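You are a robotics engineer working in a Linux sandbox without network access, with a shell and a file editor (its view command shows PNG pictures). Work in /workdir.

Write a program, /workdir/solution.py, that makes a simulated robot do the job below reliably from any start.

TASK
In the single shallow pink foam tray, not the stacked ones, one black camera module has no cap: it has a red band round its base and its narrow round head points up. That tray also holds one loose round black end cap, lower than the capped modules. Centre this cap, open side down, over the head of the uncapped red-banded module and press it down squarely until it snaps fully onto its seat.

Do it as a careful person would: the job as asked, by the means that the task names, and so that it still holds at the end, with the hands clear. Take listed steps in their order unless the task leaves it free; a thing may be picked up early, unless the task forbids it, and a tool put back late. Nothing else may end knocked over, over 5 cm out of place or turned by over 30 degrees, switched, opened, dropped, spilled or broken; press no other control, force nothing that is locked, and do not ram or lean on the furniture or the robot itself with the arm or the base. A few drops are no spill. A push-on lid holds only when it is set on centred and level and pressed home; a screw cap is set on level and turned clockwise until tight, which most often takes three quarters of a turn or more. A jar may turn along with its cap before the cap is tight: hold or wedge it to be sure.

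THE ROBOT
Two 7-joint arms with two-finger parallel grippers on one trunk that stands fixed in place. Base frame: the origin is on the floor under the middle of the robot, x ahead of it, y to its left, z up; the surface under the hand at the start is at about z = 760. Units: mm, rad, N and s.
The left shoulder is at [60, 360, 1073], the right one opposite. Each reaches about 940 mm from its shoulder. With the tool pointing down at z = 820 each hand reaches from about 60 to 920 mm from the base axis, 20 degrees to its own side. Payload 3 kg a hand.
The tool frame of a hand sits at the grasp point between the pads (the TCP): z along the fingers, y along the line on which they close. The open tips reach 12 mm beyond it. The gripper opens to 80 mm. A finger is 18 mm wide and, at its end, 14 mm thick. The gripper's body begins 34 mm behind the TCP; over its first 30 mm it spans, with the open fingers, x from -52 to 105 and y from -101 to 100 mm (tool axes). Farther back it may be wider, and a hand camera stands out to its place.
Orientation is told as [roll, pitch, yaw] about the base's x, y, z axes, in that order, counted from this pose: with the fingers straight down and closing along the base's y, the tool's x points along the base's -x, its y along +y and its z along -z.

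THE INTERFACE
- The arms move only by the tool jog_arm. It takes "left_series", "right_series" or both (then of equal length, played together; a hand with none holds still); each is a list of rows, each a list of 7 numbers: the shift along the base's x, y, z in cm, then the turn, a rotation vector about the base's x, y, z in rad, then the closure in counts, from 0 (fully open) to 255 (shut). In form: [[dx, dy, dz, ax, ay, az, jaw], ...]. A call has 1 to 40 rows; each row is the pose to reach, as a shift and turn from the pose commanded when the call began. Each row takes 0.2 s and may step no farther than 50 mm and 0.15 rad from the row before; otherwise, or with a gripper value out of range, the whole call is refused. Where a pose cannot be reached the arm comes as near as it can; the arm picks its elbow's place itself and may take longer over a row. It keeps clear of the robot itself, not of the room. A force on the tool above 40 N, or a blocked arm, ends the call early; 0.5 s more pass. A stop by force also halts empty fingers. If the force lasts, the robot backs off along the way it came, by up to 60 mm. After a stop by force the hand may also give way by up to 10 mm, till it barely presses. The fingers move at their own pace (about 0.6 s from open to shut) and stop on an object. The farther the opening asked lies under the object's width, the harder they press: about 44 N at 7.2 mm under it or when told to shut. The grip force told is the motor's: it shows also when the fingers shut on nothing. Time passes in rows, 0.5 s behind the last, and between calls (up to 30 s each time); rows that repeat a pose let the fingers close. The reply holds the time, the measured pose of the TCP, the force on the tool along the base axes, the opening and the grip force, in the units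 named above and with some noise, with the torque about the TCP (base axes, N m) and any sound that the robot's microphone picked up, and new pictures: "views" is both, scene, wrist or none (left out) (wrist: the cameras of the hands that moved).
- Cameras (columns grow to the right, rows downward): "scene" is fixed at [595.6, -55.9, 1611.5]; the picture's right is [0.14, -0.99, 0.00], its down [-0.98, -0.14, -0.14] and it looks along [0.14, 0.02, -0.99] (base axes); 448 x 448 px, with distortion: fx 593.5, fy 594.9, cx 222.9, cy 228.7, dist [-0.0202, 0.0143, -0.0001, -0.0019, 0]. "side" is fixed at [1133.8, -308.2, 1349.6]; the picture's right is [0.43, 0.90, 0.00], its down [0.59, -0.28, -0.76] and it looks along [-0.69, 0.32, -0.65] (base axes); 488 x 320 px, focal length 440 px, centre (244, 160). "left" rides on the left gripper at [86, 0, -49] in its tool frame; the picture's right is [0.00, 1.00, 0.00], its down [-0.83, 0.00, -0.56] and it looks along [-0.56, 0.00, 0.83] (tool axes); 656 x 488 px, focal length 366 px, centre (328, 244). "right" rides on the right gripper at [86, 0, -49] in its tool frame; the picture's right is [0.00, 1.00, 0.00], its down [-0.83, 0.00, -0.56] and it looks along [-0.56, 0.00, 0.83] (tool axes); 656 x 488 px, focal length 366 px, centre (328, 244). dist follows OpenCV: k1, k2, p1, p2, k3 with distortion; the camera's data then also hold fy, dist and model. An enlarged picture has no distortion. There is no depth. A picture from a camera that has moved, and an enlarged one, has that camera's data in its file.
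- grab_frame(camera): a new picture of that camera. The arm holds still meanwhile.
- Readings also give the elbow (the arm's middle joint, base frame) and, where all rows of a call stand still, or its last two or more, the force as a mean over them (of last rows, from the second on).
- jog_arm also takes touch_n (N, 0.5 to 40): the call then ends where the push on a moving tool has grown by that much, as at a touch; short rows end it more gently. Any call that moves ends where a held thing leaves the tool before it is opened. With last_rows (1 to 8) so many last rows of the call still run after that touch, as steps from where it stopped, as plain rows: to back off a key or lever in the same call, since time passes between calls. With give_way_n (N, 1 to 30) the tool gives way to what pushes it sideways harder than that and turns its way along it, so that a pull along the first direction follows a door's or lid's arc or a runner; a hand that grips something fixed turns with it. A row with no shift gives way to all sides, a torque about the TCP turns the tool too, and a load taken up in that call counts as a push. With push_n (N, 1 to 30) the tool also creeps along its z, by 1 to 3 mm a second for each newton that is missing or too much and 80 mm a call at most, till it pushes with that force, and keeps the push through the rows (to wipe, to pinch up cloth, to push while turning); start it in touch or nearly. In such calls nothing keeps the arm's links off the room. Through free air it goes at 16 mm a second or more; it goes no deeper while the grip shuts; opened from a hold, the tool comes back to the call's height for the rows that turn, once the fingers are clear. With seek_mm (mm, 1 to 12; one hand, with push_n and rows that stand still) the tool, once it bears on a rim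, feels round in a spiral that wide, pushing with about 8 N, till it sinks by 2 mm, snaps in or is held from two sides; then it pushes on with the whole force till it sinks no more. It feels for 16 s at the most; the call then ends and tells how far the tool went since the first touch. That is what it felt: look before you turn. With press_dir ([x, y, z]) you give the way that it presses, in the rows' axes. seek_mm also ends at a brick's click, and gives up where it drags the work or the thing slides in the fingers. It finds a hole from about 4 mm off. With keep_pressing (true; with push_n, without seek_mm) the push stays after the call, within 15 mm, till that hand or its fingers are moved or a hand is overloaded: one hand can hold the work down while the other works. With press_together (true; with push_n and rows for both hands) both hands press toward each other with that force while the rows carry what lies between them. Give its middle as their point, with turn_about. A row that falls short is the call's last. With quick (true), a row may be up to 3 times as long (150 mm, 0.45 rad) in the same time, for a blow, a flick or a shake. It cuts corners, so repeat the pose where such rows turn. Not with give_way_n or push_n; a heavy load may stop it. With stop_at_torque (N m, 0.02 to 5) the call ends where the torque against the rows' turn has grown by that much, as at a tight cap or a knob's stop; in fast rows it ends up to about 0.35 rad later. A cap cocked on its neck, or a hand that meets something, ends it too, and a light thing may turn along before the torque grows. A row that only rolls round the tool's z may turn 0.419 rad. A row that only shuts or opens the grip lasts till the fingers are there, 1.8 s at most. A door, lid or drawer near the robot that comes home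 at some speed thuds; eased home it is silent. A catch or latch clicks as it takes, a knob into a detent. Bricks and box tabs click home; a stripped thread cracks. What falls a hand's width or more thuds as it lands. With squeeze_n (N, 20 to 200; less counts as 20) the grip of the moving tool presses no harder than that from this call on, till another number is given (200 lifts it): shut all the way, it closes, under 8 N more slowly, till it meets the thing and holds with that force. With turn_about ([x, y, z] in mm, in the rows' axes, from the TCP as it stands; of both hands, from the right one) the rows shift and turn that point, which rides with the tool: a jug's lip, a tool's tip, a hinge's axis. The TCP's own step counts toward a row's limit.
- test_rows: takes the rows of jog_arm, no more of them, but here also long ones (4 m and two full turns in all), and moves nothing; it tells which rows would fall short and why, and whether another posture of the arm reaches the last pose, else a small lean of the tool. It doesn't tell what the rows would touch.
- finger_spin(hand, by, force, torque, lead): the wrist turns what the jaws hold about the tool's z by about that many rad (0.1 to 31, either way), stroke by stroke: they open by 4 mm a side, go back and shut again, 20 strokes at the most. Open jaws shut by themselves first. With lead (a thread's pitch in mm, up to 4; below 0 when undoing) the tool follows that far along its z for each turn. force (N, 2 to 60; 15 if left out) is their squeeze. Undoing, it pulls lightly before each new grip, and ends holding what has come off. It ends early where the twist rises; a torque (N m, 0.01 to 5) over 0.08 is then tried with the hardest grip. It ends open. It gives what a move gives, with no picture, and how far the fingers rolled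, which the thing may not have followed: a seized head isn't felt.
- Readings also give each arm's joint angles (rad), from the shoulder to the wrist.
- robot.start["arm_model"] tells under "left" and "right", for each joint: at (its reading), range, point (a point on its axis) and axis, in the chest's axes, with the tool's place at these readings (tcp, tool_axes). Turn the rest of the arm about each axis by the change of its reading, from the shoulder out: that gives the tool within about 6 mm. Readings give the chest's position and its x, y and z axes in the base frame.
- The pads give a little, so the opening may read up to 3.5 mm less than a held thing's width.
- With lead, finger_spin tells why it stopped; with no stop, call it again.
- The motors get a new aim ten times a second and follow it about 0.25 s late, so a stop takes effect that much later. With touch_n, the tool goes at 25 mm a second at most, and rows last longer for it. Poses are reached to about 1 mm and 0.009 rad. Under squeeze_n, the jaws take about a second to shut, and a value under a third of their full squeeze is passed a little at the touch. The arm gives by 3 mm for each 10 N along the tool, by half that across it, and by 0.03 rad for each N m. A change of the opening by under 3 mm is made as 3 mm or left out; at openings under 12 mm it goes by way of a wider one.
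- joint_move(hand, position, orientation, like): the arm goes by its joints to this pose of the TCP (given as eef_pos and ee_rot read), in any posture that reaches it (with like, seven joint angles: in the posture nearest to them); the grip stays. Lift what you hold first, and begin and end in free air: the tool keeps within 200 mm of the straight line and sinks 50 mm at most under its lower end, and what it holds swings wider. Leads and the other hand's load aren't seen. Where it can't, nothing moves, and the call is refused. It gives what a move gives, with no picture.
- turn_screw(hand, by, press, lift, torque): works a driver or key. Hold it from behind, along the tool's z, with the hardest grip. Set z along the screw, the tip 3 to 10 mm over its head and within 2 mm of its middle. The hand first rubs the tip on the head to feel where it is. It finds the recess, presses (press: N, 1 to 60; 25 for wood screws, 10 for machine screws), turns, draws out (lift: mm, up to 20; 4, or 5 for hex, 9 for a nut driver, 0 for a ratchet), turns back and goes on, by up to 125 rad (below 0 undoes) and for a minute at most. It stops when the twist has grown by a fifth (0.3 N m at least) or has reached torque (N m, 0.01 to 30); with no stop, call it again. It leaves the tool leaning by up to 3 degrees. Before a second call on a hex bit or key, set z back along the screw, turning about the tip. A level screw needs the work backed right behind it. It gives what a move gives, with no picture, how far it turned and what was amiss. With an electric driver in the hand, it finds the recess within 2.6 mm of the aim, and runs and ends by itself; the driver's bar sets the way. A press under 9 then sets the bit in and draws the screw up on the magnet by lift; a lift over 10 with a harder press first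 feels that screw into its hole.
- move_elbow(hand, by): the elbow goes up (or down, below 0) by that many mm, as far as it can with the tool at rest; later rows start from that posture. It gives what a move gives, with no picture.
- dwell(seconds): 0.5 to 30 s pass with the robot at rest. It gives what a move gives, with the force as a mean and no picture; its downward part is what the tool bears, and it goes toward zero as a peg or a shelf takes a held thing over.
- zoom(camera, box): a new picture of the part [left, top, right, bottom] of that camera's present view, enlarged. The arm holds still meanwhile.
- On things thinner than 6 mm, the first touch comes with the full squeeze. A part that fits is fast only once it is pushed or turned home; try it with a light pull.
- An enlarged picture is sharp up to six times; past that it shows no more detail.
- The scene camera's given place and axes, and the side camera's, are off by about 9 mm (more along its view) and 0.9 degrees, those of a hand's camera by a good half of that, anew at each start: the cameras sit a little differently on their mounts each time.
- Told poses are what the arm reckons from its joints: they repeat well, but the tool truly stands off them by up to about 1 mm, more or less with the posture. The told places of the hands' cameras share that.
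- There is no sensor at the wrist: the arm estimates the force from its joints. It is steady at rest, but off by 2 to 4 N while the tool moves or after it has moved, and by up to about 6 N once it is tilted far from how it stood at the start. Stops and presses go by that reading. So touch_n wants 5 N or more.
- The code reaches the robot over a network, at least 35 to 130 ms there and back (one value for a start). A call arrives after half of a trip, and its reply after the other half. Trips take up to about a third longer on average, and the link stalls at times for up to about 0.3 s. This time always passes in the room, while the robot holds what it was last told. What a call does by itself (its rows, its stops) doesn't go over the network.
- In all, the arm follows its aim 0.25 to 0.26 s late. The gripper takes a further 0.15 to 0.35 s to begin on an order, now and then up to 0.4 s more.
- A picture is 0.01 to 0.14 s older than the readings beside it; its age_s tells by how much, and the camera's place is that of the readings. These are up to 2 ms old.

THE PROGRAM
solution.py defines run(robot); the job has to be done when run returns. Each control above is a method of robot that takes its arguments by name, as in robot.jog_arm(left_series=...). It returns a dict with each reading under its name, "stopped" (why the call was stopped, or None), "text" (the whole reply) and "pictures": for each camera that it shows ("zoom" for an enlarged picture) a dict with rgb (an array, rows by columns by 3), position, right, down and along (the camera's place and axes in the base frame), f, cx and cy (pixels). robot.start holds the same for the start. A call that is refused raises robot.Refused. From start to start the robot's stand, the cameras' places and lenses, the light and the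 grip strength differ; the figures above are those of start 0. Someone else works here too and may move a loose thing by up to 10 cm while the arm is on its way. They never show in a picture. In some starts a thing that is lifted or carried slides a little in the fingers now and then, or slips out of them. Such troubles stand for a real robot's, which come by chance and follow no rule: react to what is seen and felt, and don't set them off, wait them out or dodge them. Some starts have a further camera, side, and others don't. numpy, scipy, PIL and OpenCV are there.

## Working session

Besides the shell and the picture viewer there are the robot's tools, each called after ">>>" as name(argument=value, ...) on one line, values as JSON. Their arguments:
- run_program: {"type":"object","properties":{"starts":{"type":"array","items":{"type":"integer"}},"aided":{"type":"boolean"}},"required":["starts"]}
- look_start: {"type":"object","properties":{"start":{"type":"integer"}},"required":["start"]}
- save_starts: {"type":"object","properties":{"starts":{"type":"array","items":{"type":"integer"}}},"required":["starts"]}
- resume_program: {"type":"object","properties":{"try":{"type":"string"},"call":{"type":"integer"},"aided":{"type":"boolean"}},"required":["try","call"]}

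Start 0 reads:
time: 0.0
left_eef_pos: [608.9, 168.0, 966.8]
left_ee_rot: [0.0, 0.0, 0.0]
left_contact_force: [0.0, 0.0, 0.0]
left_torque: [0.0, 0.0, 0.0]
left_grip_width: 80.0
left_gripper_force: 0.1
left_joint angles: [0.25, 0.22, 0.089, 2.066, -0.026, 0.855, 0.353]
left_elbow: [202.9, 316.0, 1363.1]
right_eef_pos: [536.1, -225.0, 1002.5]
right_ee_rot: [0.0, 0.0, 0.0]
right_contact_force: [0.0, 0.0, 0.0]
right_torque: [0.0, 0.0, 0.0]
right_grip_width: 80.0
right_gripper_force: 0.1
right_joint angles: [0.19, -0.07, 0.086, 2.342, 0.007, 0.869, 0.271]
right_elbow: [117.0, -342.0, 1393.8]
chest position: [0.0, 0.1, 1073.1]
chest axes: [[1.0, -0.0002, 0.0], [0.0002, 1.0, 0.0], [0.0, 0.0, 1.0]]
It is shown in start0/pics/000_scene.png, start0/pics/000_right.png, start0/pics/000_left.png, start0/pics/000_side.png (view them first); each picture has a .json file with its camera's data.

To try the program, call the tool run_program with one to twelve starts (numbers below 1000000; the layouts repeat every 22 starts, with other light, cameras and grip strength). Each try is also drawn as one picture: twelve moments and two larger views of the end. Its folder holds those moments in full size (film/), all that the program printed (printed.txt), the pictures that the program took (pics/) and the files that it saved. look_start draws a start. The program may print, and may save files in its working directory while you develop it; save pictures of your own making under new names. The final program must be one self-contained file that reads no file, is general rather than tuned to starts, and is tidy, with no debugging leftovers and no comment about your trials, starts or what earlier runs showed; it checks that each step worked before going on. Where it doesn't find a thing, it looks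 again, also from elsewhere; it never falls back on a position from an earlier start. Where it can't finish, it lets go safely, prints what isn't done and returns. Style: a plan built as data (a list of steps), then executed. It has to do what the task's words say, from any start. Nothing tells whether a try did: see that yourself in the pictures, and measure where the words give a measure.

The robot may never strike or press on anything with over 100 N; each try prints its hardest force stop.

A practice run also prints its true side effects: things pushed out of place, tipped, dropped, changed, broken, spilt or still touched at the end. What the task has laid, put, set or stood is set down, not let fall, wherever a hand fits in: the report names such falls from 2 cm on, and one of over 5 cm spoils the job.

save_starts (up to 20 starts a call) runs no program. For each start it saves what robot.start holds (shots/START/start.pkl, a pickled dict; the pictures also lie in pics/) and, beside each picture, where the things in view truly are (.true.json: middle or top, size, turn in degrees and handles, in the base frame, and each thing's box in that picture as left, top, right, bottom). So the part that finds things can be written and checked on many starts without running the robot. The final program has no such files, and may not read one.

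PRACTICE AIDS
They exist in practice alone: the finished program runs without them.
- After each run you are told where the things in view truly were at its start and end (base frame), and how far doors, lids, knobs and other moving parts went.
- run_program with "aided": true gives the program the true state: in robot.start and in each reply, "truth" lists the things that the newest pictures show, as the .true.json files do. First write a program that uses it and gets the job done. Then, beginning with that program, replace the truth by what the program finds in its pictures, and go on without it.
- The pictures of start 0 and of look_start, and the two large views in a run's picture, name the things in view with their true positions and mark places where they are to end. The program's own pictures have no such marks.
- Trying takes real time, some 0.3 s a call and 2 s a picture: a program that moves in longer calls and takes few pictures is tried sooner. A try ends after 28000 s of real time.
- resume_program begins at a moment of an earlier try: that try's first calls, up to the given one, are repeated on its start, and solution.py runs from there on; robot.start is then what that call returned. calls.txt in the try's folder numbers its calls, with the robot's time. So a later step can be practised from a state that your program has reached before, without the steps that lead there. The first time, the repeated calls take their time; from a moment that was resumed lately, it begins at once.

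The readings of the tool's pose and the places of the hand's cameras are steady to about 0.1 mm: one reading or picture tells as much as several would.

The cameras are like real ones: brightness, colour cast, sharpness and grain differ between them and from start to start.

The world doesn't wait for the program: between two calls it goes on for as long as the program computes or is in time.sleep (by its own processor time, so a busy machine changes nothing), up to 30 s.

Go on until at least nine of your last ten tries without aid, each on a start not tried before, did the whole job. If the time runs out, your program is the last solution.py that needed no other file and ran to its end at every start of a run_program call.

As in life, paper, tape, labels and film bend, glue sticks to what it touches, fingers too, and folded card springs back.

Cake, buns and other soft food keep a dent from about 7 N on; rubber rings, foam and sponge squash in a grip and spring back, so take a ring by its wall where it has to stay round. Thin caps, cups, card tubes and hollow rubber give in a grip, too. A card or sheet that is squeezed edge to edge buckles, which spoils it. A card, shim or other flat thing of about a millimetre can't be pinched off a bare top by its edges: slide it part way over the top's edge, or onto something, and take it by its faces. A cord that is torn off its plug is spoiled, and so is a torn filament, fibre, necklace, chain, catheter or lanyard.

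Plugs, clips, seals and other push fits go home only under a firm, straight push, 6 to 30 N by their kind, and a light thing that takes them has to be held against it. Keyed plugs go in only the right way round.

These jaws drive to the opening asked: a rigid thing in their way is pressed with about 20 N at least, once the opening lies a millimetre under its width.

```bash
cd /workdir; ls -laR . | head -50; cat start0/pics/*.json; nproc; python3 -c "import cv2, scipy, numpy; print(cv2.__version__, scipy.__version__, numpy.__version__)"
```

```text
.:
total 16
drwxr-xr-x  4 agent agent 4096 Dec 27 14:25 .
drwxr-xr-x 22 root  root  4096 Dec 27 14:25 ..
drwxr-xr-x  2 agent agent 4096 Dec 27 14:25 pics
drwxr-xr-x  3 agent agent 4096 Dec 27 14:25 start0

./pics:
total 8
drwxr-xr-x 2 agent agent 4096 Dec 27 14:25 .
drwxr-xr-x 4 agent agent 4096 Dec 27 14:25 ..

./start0:
total 12
drwxr-xr-x 3 agent agent 4096 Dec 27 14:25 .
drwxr-xr-x 4 agent agent 4096 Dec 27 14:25 ..
drwxr-xr-x 2 agent agent 4096 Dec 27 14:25 pics

./start0/pics:
total 1332
drwxr-xr-x 2 agent agent   4096 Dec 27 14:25 .
drwxr-xr-x 3 agent agent   4096 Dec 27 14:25 ..
-rw-r--r-- 1 agent agent    195 Jan  1  1970 000_left.json
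-rw-r--r-- 1 agent agent 364946 Jan  1  1970 000_left.png
-rw-r--r-- 1 agent agent    194 Jan  1  1970 000_right.json
-rw-r--r-- 1 agent agent 377601 Jan  1  1970 000_right.png
-rw-r--r-- 1 agent agent    276 Jan  1  1970 000_scene.json
-rw-r--r-- 1 agent agent 305082 Jan  1  1970 000_scene.png
-rw-r--r-- 1 agent agent    196 Jan  1  1970 000_side.json
-rw-r--r-- 1 agent agent 281001 Jan  1  1970 000_side.png
{"position": [523.7, 169.0, 1016.9], "right": [0.0011, 1.0, -0.0001], "down": [0.8269, -0.0008, 0.5624], "along": [0.5624, -0.0007, -0.8269], "f": 365.6, "cx": 328.0, "cy": 244.0, "age_s": 0.036}{"position": [450.1, -225.2, 1049.7], "right": [0.0003, 1.0, 0.0004], "down": [0.8268, -0.0004, 0.5625], "along": [0.5625, 0.0002, -0.8268], "f": 365.6, "cx": 328.0, "cy": 244.0, "age_s": 0.032}{"position": [595.6, -55.9, 1611.5], "right": [0.1385, -0.9904, 0.0], "down": [-0.9809, -0.1371, -0.1383], "along": [0.1369, 0.0191, -0.9904], "f": 593.5, "cx": 222.9, "cy": 228.7, "fy": 594.9, "dist": [-0.0202, 0.0143, -0.0001, -0.0019, 0], "model": "radial", "age_s": 0.023}{"position": [1133.8, -308.2, 1349.6], "right": [0.4263, 0.9046, 0.0], "down": [0.5885, -0.2773, -0.7594], "along": [-0.687, 0.3237, -0.6506], "f": 439.6, "cx": 244.0, "cy": 160.0, "age_s": 0.035}2
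4.12.0 1.16.1 2.3.5
```

View /workdir/start0/pics/000_scene.png

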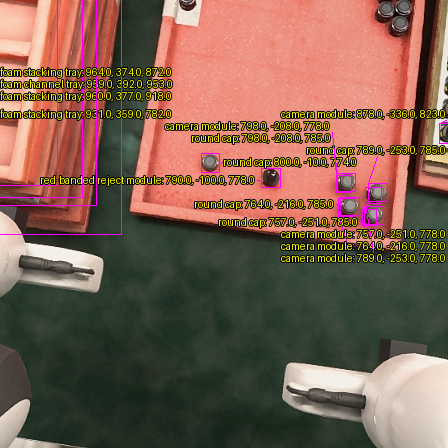

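View /workdir/start0/pics/000_right.png

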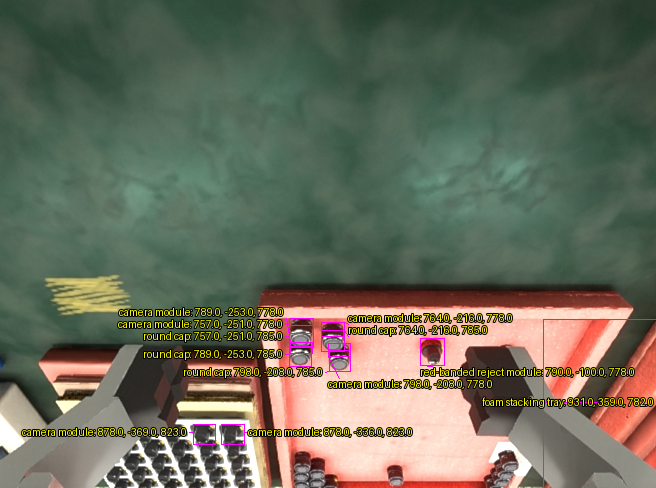

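View /workdir/start0/pics/000_left.png

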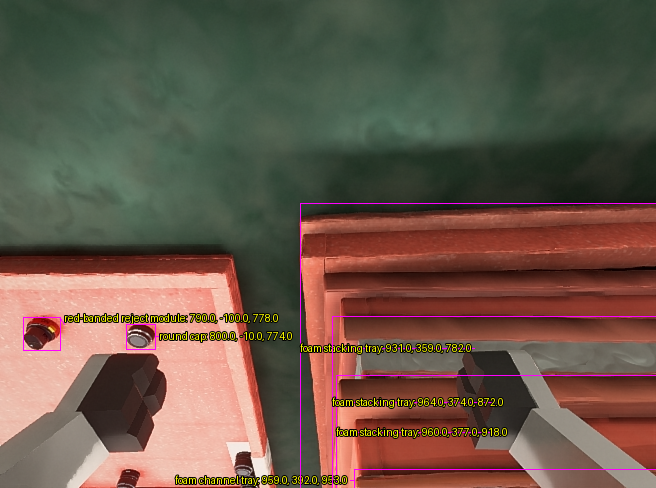

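View /workdir/start0/pics/000_side.png

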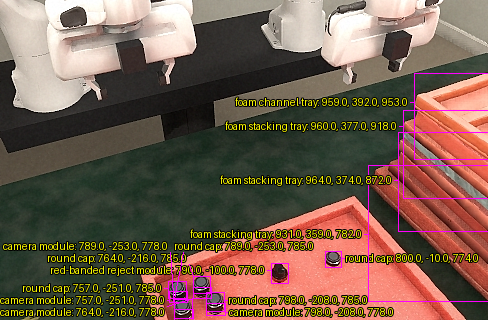

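>>> save_starts(starts=[0,1,2,3,4,5,6,7,8,9,10,11,12,13,14,15,16,17,18,19])

```text
shots/0: start.pkl, pics/000_scene.true.json, pics/000_right.true.json, pics/000_left.true.json, pics/000_side.true.json
shots/1: start.pkl, pics/000_scene.true.json, pics/000_right.true.json, pics/000_left.true.json, pics/000_side.true.json
shots/2: start.pkl, pics/000_scene.true.json, pics/000_right.true.json, pics/000_left.true.json, pics/000_side.true.json
shots/3: start.pkl, pics/000_scene.true.json, pics/000_right.true.json, pics/000_left.true.json, pics/000_side.true.json
shots/4: start.pkl, pics/000_scene.true.json, pics/000_right.true.json, pics/000_left.true.json, pics/000_side.true.json
shots/5: start.pkl, pics/000_scene.true.json, pics/000_right.true.json, pics/000_left.true.json, pics/000_side.true.json
shots/6: start.pkl, pics/000_scene.true.json, pics/000_right.true.json, pics/000_left.true.json, pics/000_side.true.json
shots/7: start.pkl, pics/000_scene.true.json, pics/000_right.true.json, pics/000_left.true.json, pics/000_side.true.json
shots/8: start.pkl, pics/000_scene.true.json, pics/000_right.true.json, pics/000_left.true.json, pics/000_side.true.json
shots/9: start.pkl, pics/000_scene.true.json, pics/000_right.true.json, pics/000_left.true.json, pics/000_side.true.json
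shots/10: start.pkl, pics/000_scene.true.json, pics/000_right.true.json, pics/000_left.true.json, pics/000_side.true.json
shots/11: start.pkl, pics/000_scene.true.json, pics/000_right.true.json, pics/000_left.true.json, pics/000_side.true.json
shots/12: start.pkl, pics/000_scene.true.json, pics/000_right.true.json, pics/000_left.true.json, pics/000_side.true.json
shots/13: start.pkl, pics/000_scene.true.json, pics/000_right.true.json, pics/000_left.true.json, pics/000_side.true.json
shots/14: start.pkl, pics/000_scene.true.json, pics/000_right.true.json, pics/000_left.true.json, pics/000_side.true.json
shots/15: start.pkl, pics/000_scene.true.json, pics/000_right.true.json, pics/000_left.true.json, pics/000_side.true.json
shots/16: start.pkl, pics/000_scene.true.json, pics/000_right.true.json, pics/000_left.true.json, pics/000_side.true.json
shots/17: start.pkl, pics/000_scene.true.json, pics/000_right.true.json, pics/000_left.true.json, pics/000_side.true.json
shots/18: start.pkl, pics/000_scene.true.json, pics/000_right.true.json, pics/000_left.true.json, pics/000_side.true.json
shots/19: start.pkl, pics/000_scene.true.json, pics/000_right.true.json, pics/000_left.true.json, pics/000_side.true.json
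```

```bash
cd /workdir; ls -R shots/0; cat shots/0/pics/000_scene.true.json; python3 -c "
import pickle
d=pickle.load(open('shots/0/start.pkl','rb'))
for k,v in d.items():
    if k=='pictures':
        for c,p in v.items(): print(c,{a:(b if a!='rgb' else b.shape) for a,b in p.items()})
    else: print(k,repr(v))
"
```

```text
shots/0:
pics
start.pkl

shots/0/pics:
000_left.json
000_left.png
000_left.true.json
000_right.json
000_right.png
000_right.true.json
000_scene.json
000_scene.png
000_scene.true.json
000_side.json
000_side.png
000_side.true.json
{"time_s": 0.0, "things": [{"name": "red-banded reject module", "centre": [790.0, -100.0, 778.0], "size": [25.0, 25.0, 20.0], "yaw": -90.0, "tilt": 0, "foot_top_z": [768.0, 788.0], "box": [261, 168, 280, 187]}, {"name": "round cap", "centre": [757.0, -251.0, 785.0], "size": [24.0, 24.0, 11.0], "yaw": 80.0, "tilt": 0, "foot_top_z": [779.0, 790.0], "box": [364, 206, 383, 224]}, {"name": "round cap", "centre": [764.0, -216.0, 785.0], "size": [24.0, 24.0, 11.0], "yaw": -150.0, "tilt": 0, "foot_top_z": [779.0, 790.0], "box": [340, 197, 359, 215]}, {"name": "camera module", "centre": [757.0, -251.0, 778.0], "size": [25.0, 25.0, 20.0], "yaw": 80.0, "tilt": 0, "foot_top_z": [768.0, 788.0], "box": [362, 209, 376, 225]}, {"name": "camera module", "centre": [764.0, -216.0, 778.0], "size": [25.0, 25.0, 20.0], "yaw": -150.0, "tilt": 0, "foot_top_z": [768.0, 788.0], "box": [338, 198, 355, 216]}, {"name": "round cap", "centre": [800.0, -10.0, 774.0], "size": [24.0, 24.0, 11.0], "yaw": -90.0, "tilt": 0, "foot_top_z": [768.0, 779.0], "box": [201, 153, 219, 172]}, {"name": "round cap", "centre": [789.0, -253.0, 785.0], "size": [24.0, 24.0, 11.0], "yaw": -140.0, "tilt": 0, "foot_top_z": [779.0, 790.0], "box": [368, 183, 387, 201]}, {"name":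 "round cap", "centre": [798.0, -208.0, 785.0], "size": [24.0, 24.0, 11.0], "yaw": -145.0, "tilt": 0, "foot_top_z": [779.0, 790.0], "box": [337, 173, 355, 191]}, {"name": "camera module", "centre": [789.0, -253.0, 778.0], "size": [25.0, 25.0, 20.0], "yaw": -140.0, "tilt": 0, "foot_top_z": [768.0, 788.0], "box": [365, 187, 381, 203]}, {"name": "camera module", "centre": [798.0, -208.0, 778.0], "size": [25.0, 25.0, 20.0], "yaw": -145.0, "tilt": 0, "foot_top_z": [768.0, 788.0], "box": [336, 175, 351, 192]}, {"name": "camera module", "centre": [878.0, -336.0, 823.0], "size": [25.0, 25.0, 20.0], "yaw": -97.0, "tilt": 0, "foot_top_z": [813.0, 833.0], "box": [439, 123, 453, 143]}, {"name": "camera module", "centre": [878.0, -369.0, 823.0], "size": [25.0, 25.0, 20.0], "yaw": -81.0, "tilt": 0, "foot_top_z": [813.0, 833.0]}, {"name": "foam stacking tray", "centre": [960.0, 377.0, 918.0], "size": [400.0, 530.0, 46.0], "yaw": -90.0, "tilt": 0, "foot_top_z": [895.0, 941.0], "box": [-8, -2, 82, 197]}, {"name": "foam channel tray", "centre": [959.0, 392.0, 953.0], "size": [400.0, 530.0, 24.0], "yaw": -88.0, "tilt": 0, "foot_top_z": [941.0, 965.0], "box": [-8, -2, 57, 185]}, {"name": "foam stacking tray", "centre": [931.0, 359.0, 782.0], "size": [400.0, 530.0, 45.0], "yaw": -88.0, "tilt": 0, "foot_top_z": [760.0, 805.0], "box": [-8, -2, 121, 234]}, {"name": "foam stacking tray", "centre": [964.0, 374.0, 872.0], "size": [400.0, 530.0, 45.0], "yaw": -91.0, "tilt": 0, "foot_top_z": [850.0, 895.0], "box": [-8, -2, 96, 205]}]}stopped None
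text 'time: 0.0\nleft_eef_pos: [608.9, 168.0, 966.8]\nleft_ee_rot: [0.0, 0.0, 0.0]\nleft_contact_force: [0.0, 0.0, 0.0]\nleft_torque: [0.0, 0.0, 0.0]\nleft_grip_width: 80.0\nleft_gripper_force: 0.1\nleft_joint angles: [0.25, 0.22, 0.089, 2.066, -0.026, 0.855, 0.353]\nleft_elbow: [202.9, 316.0, 1363.1]\nright_eef_pos: [536.1, -225.0, 1002.5]\nright_ee_rot: [0.0, 0.0, 0.0]\nright_contact_force: [0.0, 0.0, 0.0]\nright_torque: [0.0, 0.0, 0.0]\nright_grip_width: 80.0\nright_gripper_force: 0.1\nright_joint angles: [0.19, -0.07, 0.086, 2.342, 0.007, 0.869, 0.271]\nright_elbow: [117.0, -342.0, 1393.8]\nchest position: [0.0, 0.1, 1073.1]\nchest axes: [[1.0, -0.0002, 0.0], [0.0002, 1.0, 0.0], [0.0, 0.0, 1.0]]'
time 0.0
left_eef_pos [608.9, 168.0, 966.8]
left_ee_rot [0.0, 0.0, 0.0]
left_contact_force [0.0, 0.0, 0.0]
left_torque [0.0, 0.0, 0.0]
left_grip_width 80.0
left_gripper_force 0.1
left_joint angles [0.25, 0.22, 0.089, 2.066, -0.026, 0.855, 0.353]
left_elbow [202.9, 316.0, 1363.1]
right_eef_pos [536.1, -225.0, 1002.5]
right_ee_rot [0.0, 0.0, 0.0]
right_contact_force [0.0, 0.0, 0.0]
right_torque [0.0, 0.0, 0.0]
right_grip_width 80.0
right_gripper_force 0.1
right_joint angles [0.19, -0.07, 0.086, 2.342, 0.007, 0.869, 0.271]
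right_elbow [117.0, -342.0, 1393.8]
chest position [0.0, 0.1, 1073.1]
chest axes [[1.0, -0.0002, 0.0], [0.0002, 1.0, 0.0], [0.0, 0.0, 1.0]]
scene {'position': array([ 595.6,  -55.9, 1611.5]), 'right': array([ 0.1385, -0.9904,  0.    ]), 'down': array([-0.9809, -0.1371, -0.1383]), 'along': array([ 0.1369,  0.0191, -0.9904]), 'f': 593.5, 'cx': 222.9, 'cy': 228.7, 'fy': 594.9, 'dist': array([-0.0202,  0.0143, -0.0001, -0.0019,  0.    ]), 'model': 'radial', 'age_s': 0.023, 'rgb': (448, 448, 3)}
right {'position': array([ 450.1, -225.2, 1049.7]), 'right': array([3.e-04, 1.e+00, 4.e-04]), 'down': array([ 8.268e-01, -4.000e-04,  5.625e-01]), 'along': array([ 5.625e-01,  2.000e-04, -8.268e-01]), 'f': 365.6, 'cx': 328.0, 'cy': 244.0, 'age_s': 0.032, 'rgb': (488, 656, 3)}
left {'position': array([ 523.7,  169. , 1016.9]), 'right': array([ 1.1e-03,  1.0e+00, -1.0e-04]), 'down': array([ 8.269e-01, -8.000e-04,  5.624e-01]), 'along': array([ 5.624e-01, -7.000e-04, -8.269e-01]), 'f': 365.6, 'cx': 328.0, 'cy': 244.0, 'age_s': 0.036, 'rgb': (488, 656, 3)}
side {'position': array([1133.8, -308.2, 1349.6]), 'right': array([0.4263, 0.9046, 0.    ]), 'down': array([ 0.5885, -0.2773, -0.7594]), 'along': array([-0.687 ,  0.3237, -0.6506]), 'f': 439.6, 'cx': 244.0, 'cy': 160.0, 'age_s': 0.035, 'rgb': (320, 488, 3)}
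arm_model {'left': {'at': [0.24993, 0.22061, 0.08919, 2.06647, -0.02566, 0.85504, 0.35325], 'range': [[-2.86234, 2.86234], [-1.72788, 1.72788], [-2.86234, 2.86234], [0.10472, 3.03687], [-2.86234, 2.86234], [-0.57596, 3.12414], [-3.64774, 2.07694]], 'point': [[60.0, 360.0, 0.0], [60.0, 360.0, 0.0], [127.0, 342.9, 308.3], [202.9, 315.9, 290.4], [526.3, 198.7, 100.8], [526.3, 198.7, 100.8], [608.9, 168.2, -6.2]], 'axis': [[0.0, 0.0, -1.0], [0.2474, 0.9689, 0.0], [-0.2121, 0.0542, -0.9758], [0.3306, 0.9436, -0.0195], [-0.7081, 0.2616, 0.6559], [0.3465, 0.9381, -0.0001], [-0.0004, 0.0003, 1.0]], 'slides': [False, False, False, False, False, False, False], 'tcp': [608.9, 168.2, -106.2], 'tool_axes': [[-1.0, 0.0005, -0.0004], [0.0005, 1.0, -0.0003], [0.0004, -0.0003, -1.0]]}, 'right': {'at': [0.19024, -0.07034, 0.08587, 2.34188, 0.00733, 0.86917, 0.27105], 'range': [[-2.86234, 2.86234], [-1.72788, 1.72788], [-2.86234, 2.86234], [0.10472, 3.03687], [-2.86234, 2.86234], [-0.57596, 3.12414], [-3.64774, 2.07694]], 'point': [[60.0, -360.0, 0.0], [60.0, -360.0, 0.0], [38.2, -364.2, 315.2], [117.4, -341.7, 321.0], [451.2, -248.4, 136.4], [451.2, -248.4, 136.4], [536.1, -224.8, 29.4]], 'axis': [[0.0, 0.0, 1.0], [-0.1891, 0.982, 0.0], [-0.069, -0.0133, 0.9975], [-0.2725, 0.9621, -0.006], [0.7364, 0.2045, -0.645], [-0.2679, 0.9634, -0.0004], [0.0007, -0.0003, -1.0]], 'slides': [False, False, False, False, False, False, False], 'tcp': [536.1, -224.8, -70.6], 'tool_axes': [[-1.0, -0.0002, -0.0007], [-0.0002, 1.0, -0.0003], [0.0007, -0.0003, -1.0]]}}
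```

```bash
cd /workdir; mkdir -p dev; cat > dev/mont.py <<'E'
import pickle,cv2,numpy as np
for cam,sc in (('scene',1),):
  for part in (0,1):
    ims=[]
    for s in range(part*10,part*10+10):
        d=pickle.load(open(f'shots/{s}/start.pkl','rb'))
        im=np.ascontiguousarray(d['pictures'][cam]['rgb'][:,:,::-1]).copy()
        cv2.putText(im,str(s),(5,440),0,1,(0,255,255),2)
        ims.append(im)
    while len(ims)<12: ims.append(ims[0]*0)
    cv2.imwrite(f'dev/m_{cam}{part}.png',np.vstack([np.hstack(ims[i:i+4]) for i in (0,4,8)]))
E
python3 dev/mont.py; python3 - <<'E'
import json,pickle
for s in range(20):
    d=pickle.load(open(f'/workdir/shots/{s}/start.pkl','rb'))
    print(s,list(d['pictures']),d['left_eef_pos'],d['right_eef_pos'],d['left_ee_rot'],d['pictures']['scene']['position'])
E
```

```text
0 ['scene', 'right', 'left', 'side'] [608.9, 168.0, 966.8] [536.1, -225.0, 1002.5] [0.0, 0.0, 0.0] [ 595.6  -55.9 1611.5]
1 ['scene', 'right', 'left', 'side'] [488.2, 254.1, 1002.8] [548.8, -286.5, 1010.7] [0.0, 0.0, -0.002] [ 844.7   71.1 1638.1]
2 ['scene', 'right', 'left', 'side'] [493.3, 234.7, 1058.5] [580.9, -297.2, 1055.0] [0.0, 0.0, 0.0] [ 800.3 -208.5 1665. ]
3 ['scene', 'right', 'left', 'side'] [630.7, 244.6, 1013.5] [478.7, -293.6, 985.1] [0.0, 0.0, -0.002] [ 812.1  -61.1 1666.7]
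4 ['scene', 'right', 'left', 'side'] [577.8, 284.6, 1003.6] [489.2, -168.0, 994.3] [0.0, 0.0, 0.002] [ 573.3   42.1 1636. ]
5 ['scene', 'right', 'left', 'side'] [554.0, 284.3, 1041.5] [581.7, -296.4, 1012.1] [0.0, 0.0, 0.003] [ 604.7  -26.6 1697.2]
6 ['scene', 'right', 'left', 'side'] [523.4, 147.4, 1015.1] [468.0, -212.9, 1065.6] [0.0, 0.0, 0.0] [ 854.9   27.5 1611.4]
7 ['scene', 'right', 'left', 'side'] [514.3, 192.8, 966.5] [525.2, -173.1, 1027.2] [0.0, 0.0, -0.001] [ 606.6   96.5 1590.3]
8 ['scene', 'right', 'left', 'side'] [501.3, 202.2, 967.3] [608.2, -212.6, 1009.0] [-0.002, 0.002, -0.002] [ 820.5  -58.5 1604.5]
9 ['scene', 'right', 'left', 'side'] [600.9, 300.5, 1024.7] [619.5, -263.5, 1015.9] [0.0, 0.0, 0.0] [ 647.8  -48.6 1662.3]
10 ['scene', 'right', 'left', 'side'] [609.0, 304.1, 1065.1] [477.0, -241.6, 1004.2] [0.0, 0.0, 0.0] [ 986.4  100.6 1986.9]
11 ['scene', 'right', 'left', 'side'] [641.4, 234.8, 1004.1] [583.4, -308.0, 1000.9] [-0.002, 0.002, 0.0] [ 643.9 -153.3 1652.4]
12 ['scene', 'right', 'left', 'side'] [531.0, 285.5, 1027.6] [617.1, -297.9, 1049.9] [0.0, 0.0, -0.002] [ 945.1   99.6 1644.4]
13 ['scene', 'right', 'left', 'side'] [542.4, 274.6, 988.9] [567.6, -300.5, 1007.3] [0.0, 0.0, 0.002] [ 945.  -150.1 1624.5]
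14 ['scene', 'right', 'left', 'side'] [466.1, 230.8, 1036.5] [569.0, -314.5, 1011.7] [0.0, 0.0, 0.0] [ 794.8 -178.  1676.6]
15 ['scene', 'right', 'left', 'side'] [537.5, 196.4, 998.5] [482.5, -229.7, 987.2] [0.0, 0.0, 0.0] [ 846.6    7.4 1610.3]
16 ['scene', 'right', 'left', 'side'] [490.4, 223.4, 1039.2] [482.1, -236.5, 969.2] [0.0, 0.002, 0.0] [ 846.2  -70.5 1632.9]
17 ['scene', 'right', 'left', 'side'] [564.0, 290.0, 1010.6] [591.9, -214.4, 999.8] [0.0, 0.0, -0.002] [ 499.   105.2 1629.5]
18 ['scene', 'right', 'left', 'side'] [523.9, 197.9, 973.1] [532.5, -281.9, 1004.9] [0.0, 0.0, -0.001] [ 856.1   67.1 1616.5]
19 ['scene', 'right', 'left', 'side'] [639.2, 198.5, 1023.2] [540.2, -299.8, 1039.7] [0.0, 0.0, 0.0] [ 731.    64.7 1658.6]
```

View /workdir/dev/m_scene0.png

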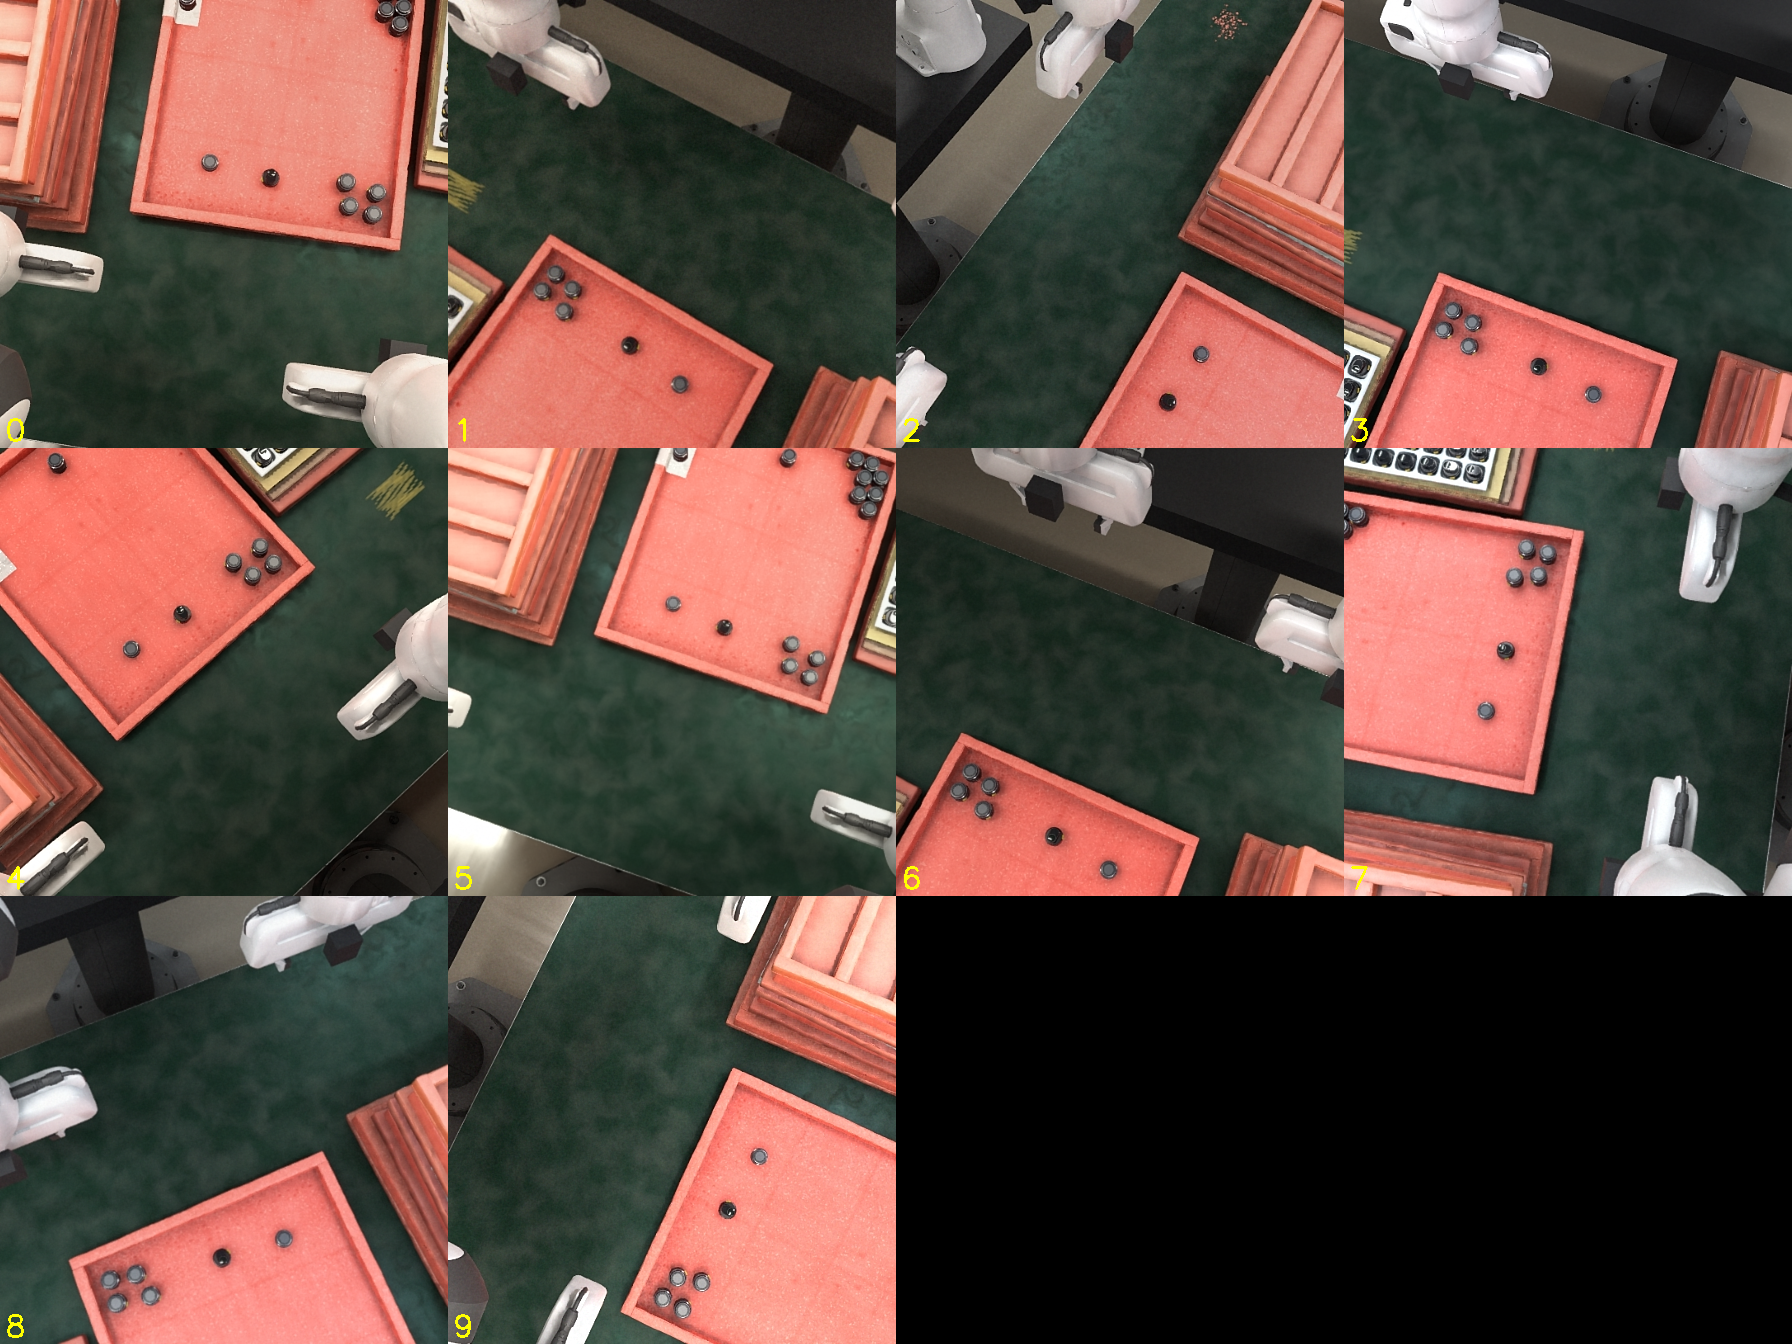

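View /workdir/dev/m_scene1.png

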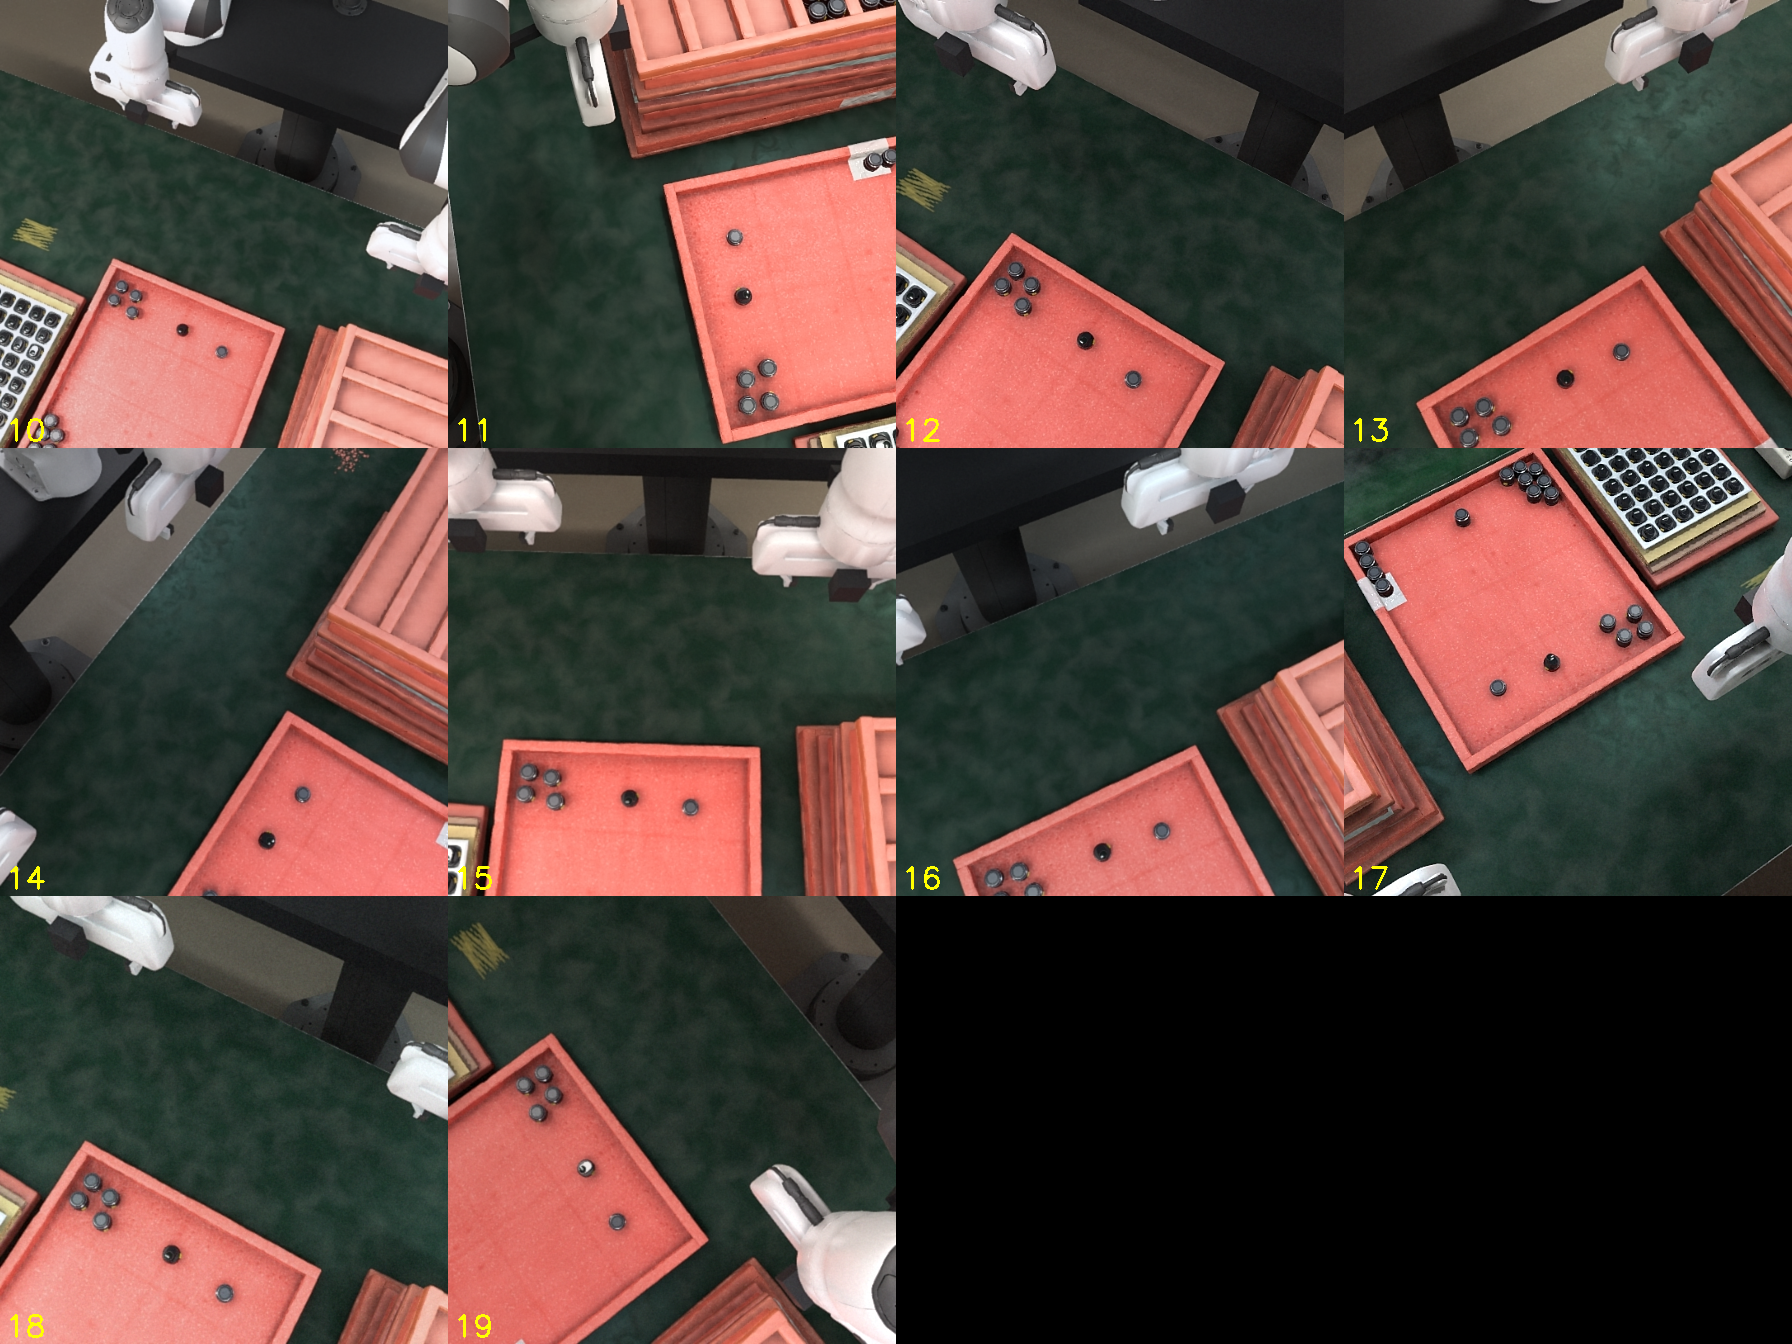

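```bash
cd /workdir; python3 - <<'E'
import json,pickle,glob
for s in range(20):
    T={}
    for f in glob.glob(f'shots/{s}/pics/*.true.json'):
        for t in json.load(open(f))['things']:
            T[(t['name'],tuple(t['centre']))]=t
    print('---',s)
    red=[t for t in T.values() if 'red' in t['name']]
    print('  red',[(t['centre'],t['size'],t['yaw']) for t in red])
    caps=[t for t in T.values() if 'cap' in t['name']]
    z=min(t['centre'][2] for t in caps)
    print('  loose',[(t['centre'],t['size'],t['tilt']) for t in caps if t['centre'][2]==z])
    print('  capped',[t['centre'][:2] for t in caps if t['centre'][2]!=z])
    print('  other',sorted(set(t['name'] for t in T.values())))
E
```

```text
--- 0
  red [([790.0, -100.0, 778.0], [25.0, 25.0, 20.0], -90.0)]
  loose [([800.0, -10.0, 774.0], [24.0, 24.0, 11.0], 0)]
  capped [[757.0, -251.0], [764.0, -216.0], [789.0, -253.0], [798.0, -208.0]]
  other ['camera module', 'foam channel tray', 'foam stacking tray', 'red-banded reject module', 'round cap']
--- 1
  red [([740.0, -50.0, 778.0], [25.0, 25.0, 20.0], -90.0)]
  loose [([707.0, -201.0, 785.0], [24.0, 24.0, 11.0], 0), ([714.0, -166.0, 785.0], [24.0, 24.0, 11.0], 0), ([739.0, -203.0, 785.0], [24.0, 24.0, 11.0], 0), ([748.0, -158.0, 785.0], [24.0, 24.0, 11.0], 0)]
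  capped []
  other ['camera module', 'red-banded reject module', 'round cap']
--- 2
  red [([790.0, -50.0, 778.0], [25.0, 25.0, 20.0], -90.0)]
  loose [([757.0, -201.0, 785.0], [24.0, 24.0, 11.0], 0), ([764.0, -166.0, 785.0], [24.0, 24.0, 11.0], 0), ([789.0, -203.0, 785.0], [24.0, 24.0, 11.0], 0), ([798.0, -158.0, 785.0], [24.0, 24.0, 11.0], 0)]
  capped []
  other ['camera module', 'red-banded reject module', 'round cap']
--- 3
  red [([790.0, -100.0, 778.0], [25.0, 25.0, 20.0], -90.0)]
  loose [([800.0, -10.0, 774.0], [24.0, 24.0, 11.0], 0)]
  capped [[757.0, -251.0], [764.0, -216.0], [789.0, -253.0], [798.0, -208.0]]
  other ['camera module', 'foam channel tray', 'foam stacking tray', 'red-banded reject module', 'round cap']
--- 4
  red [([740.0, -50.0, 778.0], [25.0, 25.0, 20.0], -90.0)]
  loose [([750.0, 40.0, 774.0], [24.0, 24.0, 11.0], 0)]
  capped [[707.0, -201.0], [714.0, -166.0], [739.0, -203.0], [748.0, -158.0]]
  other ['camera module', 'foam channel tray', 'foam stacking tray', 'red-banded reject module', 'round cap']
--- 5
  red [([790.0, -50.0, 778.0], [25.0, 25.0, 20.0], -90.0)]
  loose [([757.0, -201.0, 785.0], [24.0, 24.0, 11.0], 0), ([764.0, -166.0, 785.0], [24.0, 24.0, 11.0], 0), ([789.0, -203.0, 785.0], [24.0, 24.0, 11.0], 0), ([798.0, -158.0, 785.0], [24.0, 24.0, 11.0], 0)]
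  capped []
  other ['camera module', 'red-banded reject module', 'round cap']
--- 6
  red [([790.0, -100.0, 778.0], [25.0, 25.0, 20.0], -90.0)]
  loose [([800.0, -10.0, 774.0], [24.0, 24.0, 11.0], 0)]
  capped [[757.0, -251.0], [764.0, -216.0], [789.0, -253.0], [798.0, -208.0], [951.0, 223.0], [950.0, 251.0]]
  other ['camera module', 'red-banded reject module', 'round cap']
--- 7
  red [([740.0, -50.0, 778.0], [25.0, 25.0, 20.0], -90.0)]
  loose [([750.0, 40.0, 774.0], [24.0, 24.0, 11.0], 0)]
  capped [[707.0, -201.0], [714.0, -166.0], [739.0, -203.0], [748.0, -158.0], [901.0, 273.0], [900.0, 301.0]]
  other ['camera module', 'red-banded reject module', 'round cap']
--- 8
  red [([790.0, -50.0, 778.0], [25.0, 25.0, 20.0], -90.0)]
  loose [([800.0, 40.0, 774.0], [24.0, 24.0, 11.0], 0)]
  capped [[757.0, -201.0], [764.0, -166.0], [789.0, -203.0], [798.0, -158.0]]
  other ['camera module', 'red-banded reject module', 'round cap']
--- 9
  red [([740.0, -50.0, 778.0], [25.0, 25.0, 20.0], -90.0)]
  loose [([707.0, -201.0, 785.0], [24.0, 24.0, 11.0], 0), ([739.0, -203.0, 785.0], [24.0, 24.0, 11.0], 0), ([714.0, -166.0, 785.0], [24.0, 24.0, 11.0], 0), ([748.0, -158.0, 785.0], [24.0, 24.0, 11.0], 0)]
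  capped [[900.0, 301.0], [901.0, 273.0]]
  other ['camera module', 'red-banded reject module', 'round cap']
--- 10
  red [([790.0, -50.0, 778.0], [25.0, 25.0, 20.0], -90.0)]
  loose [([800.0, 40.0, 774.0], [24.0, 24.0, 11.0], 0)]
  capped [[757.0, -201.0], [951.0, 273.0], [764.0, -166.0], [789.0, -203.0], [798.0, -158.0]]
  other ['camera module', 'foam channel tray', 'foam stacking tray', 'red-banded reject module', 'round cap']
--- 11
  red [([790.0, -50.0, 778.0], [25.0, 25.0, 20.0], -90.0)]
  loose [([800.0, 40.0, 774.0], [24.0, 24.0, 11.0], 0)]
  capped [[757.0, -201.0], [951.0, 273.0], [764.0, -166.0], [789.0, -203.0], [950.0, 301.0], [798.0, -158.0], [978.0, 273.0]]
  other ['camera module', 'red-banded reject module', 'round cap']
--- 12
  red [([790.0, -50.0, 778.0], [25.0, 25.0, 20.0], -90.0)]
  loose [([757.0, -201.0, 785.0], [24.0, 24.0, 11.0], 0), ([789.0, -203.0, 785.0], [24.0, 24.0, 11.0], 0), ([764.0, -166.0, 785.0], [24.0, 24.0, 11.0], 0), ([798.0, -158.0, 785.0], [24.0, 24.0, 11.0], 0)]
  capped []
  other ['camera module', 'red-banded reject module', 'round cap']
--- 13
  red [([790.0, -50.0, 778.0], [25.0, 25.0, 20.0], -90.0)]
  loose [([757.0, -201.0, 785.0], [24.0, 24.0, 11.0], 0), ([764.0, -166.0, 785.0], [24.0, 24.0, 11.0], 0), ([789.0, -203.0, 785.0], [24.0, 24.0, 11.0], 0), ([798.0, -158.0, 785.0], [24.0, 24.0, 11.0], 0)]
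  capped []
  other ['camera module', 'red-banded reject module', 'round cap']
--- 14
  red [([790.0, -50.0, 778.0], [25.0, 25.0, 20.0], -90.0)]
  loose [([757.0, -201.0, 785.0], [24.0, 24.0, 11.0], 0), ([764.0, -166.0, 785.0], [24.0, 24.0, 11.0], 0), ([789.0, -203.0, 785.0], [24.0, 24.0, 11.0], 0), ([798.0, -158.0, 785.0], [24.0, 24.0, 11.0], 0)]
  capped []
  other ['camera module', 'red-banded reject module', 'round cap']
--- 15
  red [([790.0, -50.0, 778.0], [25.0, 25.0, 20.0], -90.0)]
  loose [([800.0, 40.0, 774.0], [24.0, 24.0, 11.0], 0)]
  capped [[757.0, -201.0], [764.0, -166.0], [789.0, -203.0], [798.0, -158.0], [951.0, 273.0], [950.0, 301.0], [978.0, 273.0]]
  other ['camera module', 'red-banded reject module', 'round cap']
--- 16
  red [([790.0, -50.0, 778.0], [25.0, 25.0, 20.0], -90.0)]
  loose [([800.0, 40.0, 774.0], [24.0, 24.0, 11.0], 0)]
  capped [[757.0, -201.0], [764.0, -166.0], [789.0, -203.0], [798.0, -158.0]]
  other ['camera module', 'red-banded reject module', 'round cap']
--- 17
  red [([790.0, -50.0, 778.0], [25.0, 25.0, 20.0], -90.0)]
  loose [([757.0, -201.0, 785.0], [24.0, 24.0, 11.0], 0), ([764.0, -166.0, 785.0], [24.0, 24.0, 11.0], 0), ([789.0, -203.0, 785.0], [24.0, 24.0, 11.0], 0), ([798.0, -158.0, 785.0], [24.0, 24.0, 11.0], 0)]
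  capped []
  other ['camera module', 'red-banded reject module', 'round cap']
--- 18
  red [([790.0, -50.0, 778.0], [25.0, 25.0, 20.0], -90.0)]
  loose [([800.0, 40.0, 774.0], [24.0, 24.0, 11.0], 0)]
  capped [[757.0, -201.0], [764.0, -166.0], [789.0, -203.0], [798.0, -158.0]]
  other ['camera module', 'red-banded reject module', 'round cap']
--- 19
  red [([790.0, -50.0, 778.0], [25.0, 25.0, 20.0], -90.0)]
  loose [([800.0, 40.0, 774.0], [24.0, 24.0, 11.0], 0)]
  capped [[951.0, 273.0], [950.0, 301.0], [757.0, -201.0], [978.0, 273.0], [977.0, 301.0], [764.0, -166.0], [976.0, 329.0], [789.0, -203.0], [798.0, -158.0], [1025.0, 275.0]]
  other ['camera module', 'red-banded reject module', 'round cap']
```

```bash
cd /workdir; cat > solution.py <<'E'
import numpy as np, pickle
from scipy.spatial.transform import Rotation as Rot
class Arm:
    def __init__(s, robot, side):
        s.r=robot; s.side=side; s.last=robot.start
        s.p=np.array(robot.start[side+'_eef_pos'],float); s.R=Rot.from_euler('xyz',robot.start[side+'_ee_rot']); s.jaw=0
    def go(s,p,rpy=(0,0,0),jaw=None,step=35,**kw):
        if jaw is not None: s.jaw=jaw
        d=np.array(p,float)-s.p; R=Rot.from_euler('xyz',rpy); rv=(R*s.R.inv()).as_rotvec()
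        n=int(max(1,np.ceil(np.linalg.norm(d)/step),np.ceil(np.linalg.norm(rv)/0.12)))
        rows=[[*(d*k/n/10),*(rv*k/n),s.jaw] for k in range(1,n+1)]; rows+=[rows[-1]]*2
        rows=[[float(x) for x in r] for r in rows]
        s.last=s.r.jog_arm(**{s.side+'_series':rows},**kw)
        s.p=np.array(p,float); s.R=R
        print('go',p,rpy,'->',s.last[s.side+'_eef_pos'],s.last[s.side+'_ee_rot'],s.last['stopped'],s.last[s.side+'_joint angles'],s.last[s.side+'_contact_force'])
        return s.last
def proj(pic,P):
    d=np.array(P)-pic['position']; z=d@pic['along']
    return pic['cx']+pic['f']*(d@pic['right'])/z, pic['cy']+pic['f']*(d@pic['down'])/z
def run(robot):
    a=Arm(robot,'right'); log=[]
    red=np.array([790,-100,778.]); cap=np.array([800,-10,774.])
    r=a.go([800,-80,950],views='both'); print(r['text']); log.append(r)
    for P in (red,cap):
        for off in ((20,0,70),(0,0,30),(0,0,15)):
            r=a.go(P+off,views='wrist'); log.append(r)
            u,v=proj(r['pictures']['right'],P); h=60
            v=min(v,487-h)
            z=robot.zoom(camera='right',box=[int(u-h),int(v-h),int(u+h),int(v+h)]); log.append(z)
            print(z['text'], {k:v for k,v in z['pictures']['zoom'].items() if k!='rgb'}, z['pictures']['zoom']['rgb'].shape)
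        a.go(P+(0,0,70))
    print(robot.test_rows(right_series=[[10,0,0,0,0,0,0],[10,10,-5,0,0,0,0],[0,10,-5,0,0,1.0,0],[0,10,-5,0,0,-1.0,0]]))
    pickle.dump(log,open('log.pkl','wb'))
E
```

```text
(no output)
```

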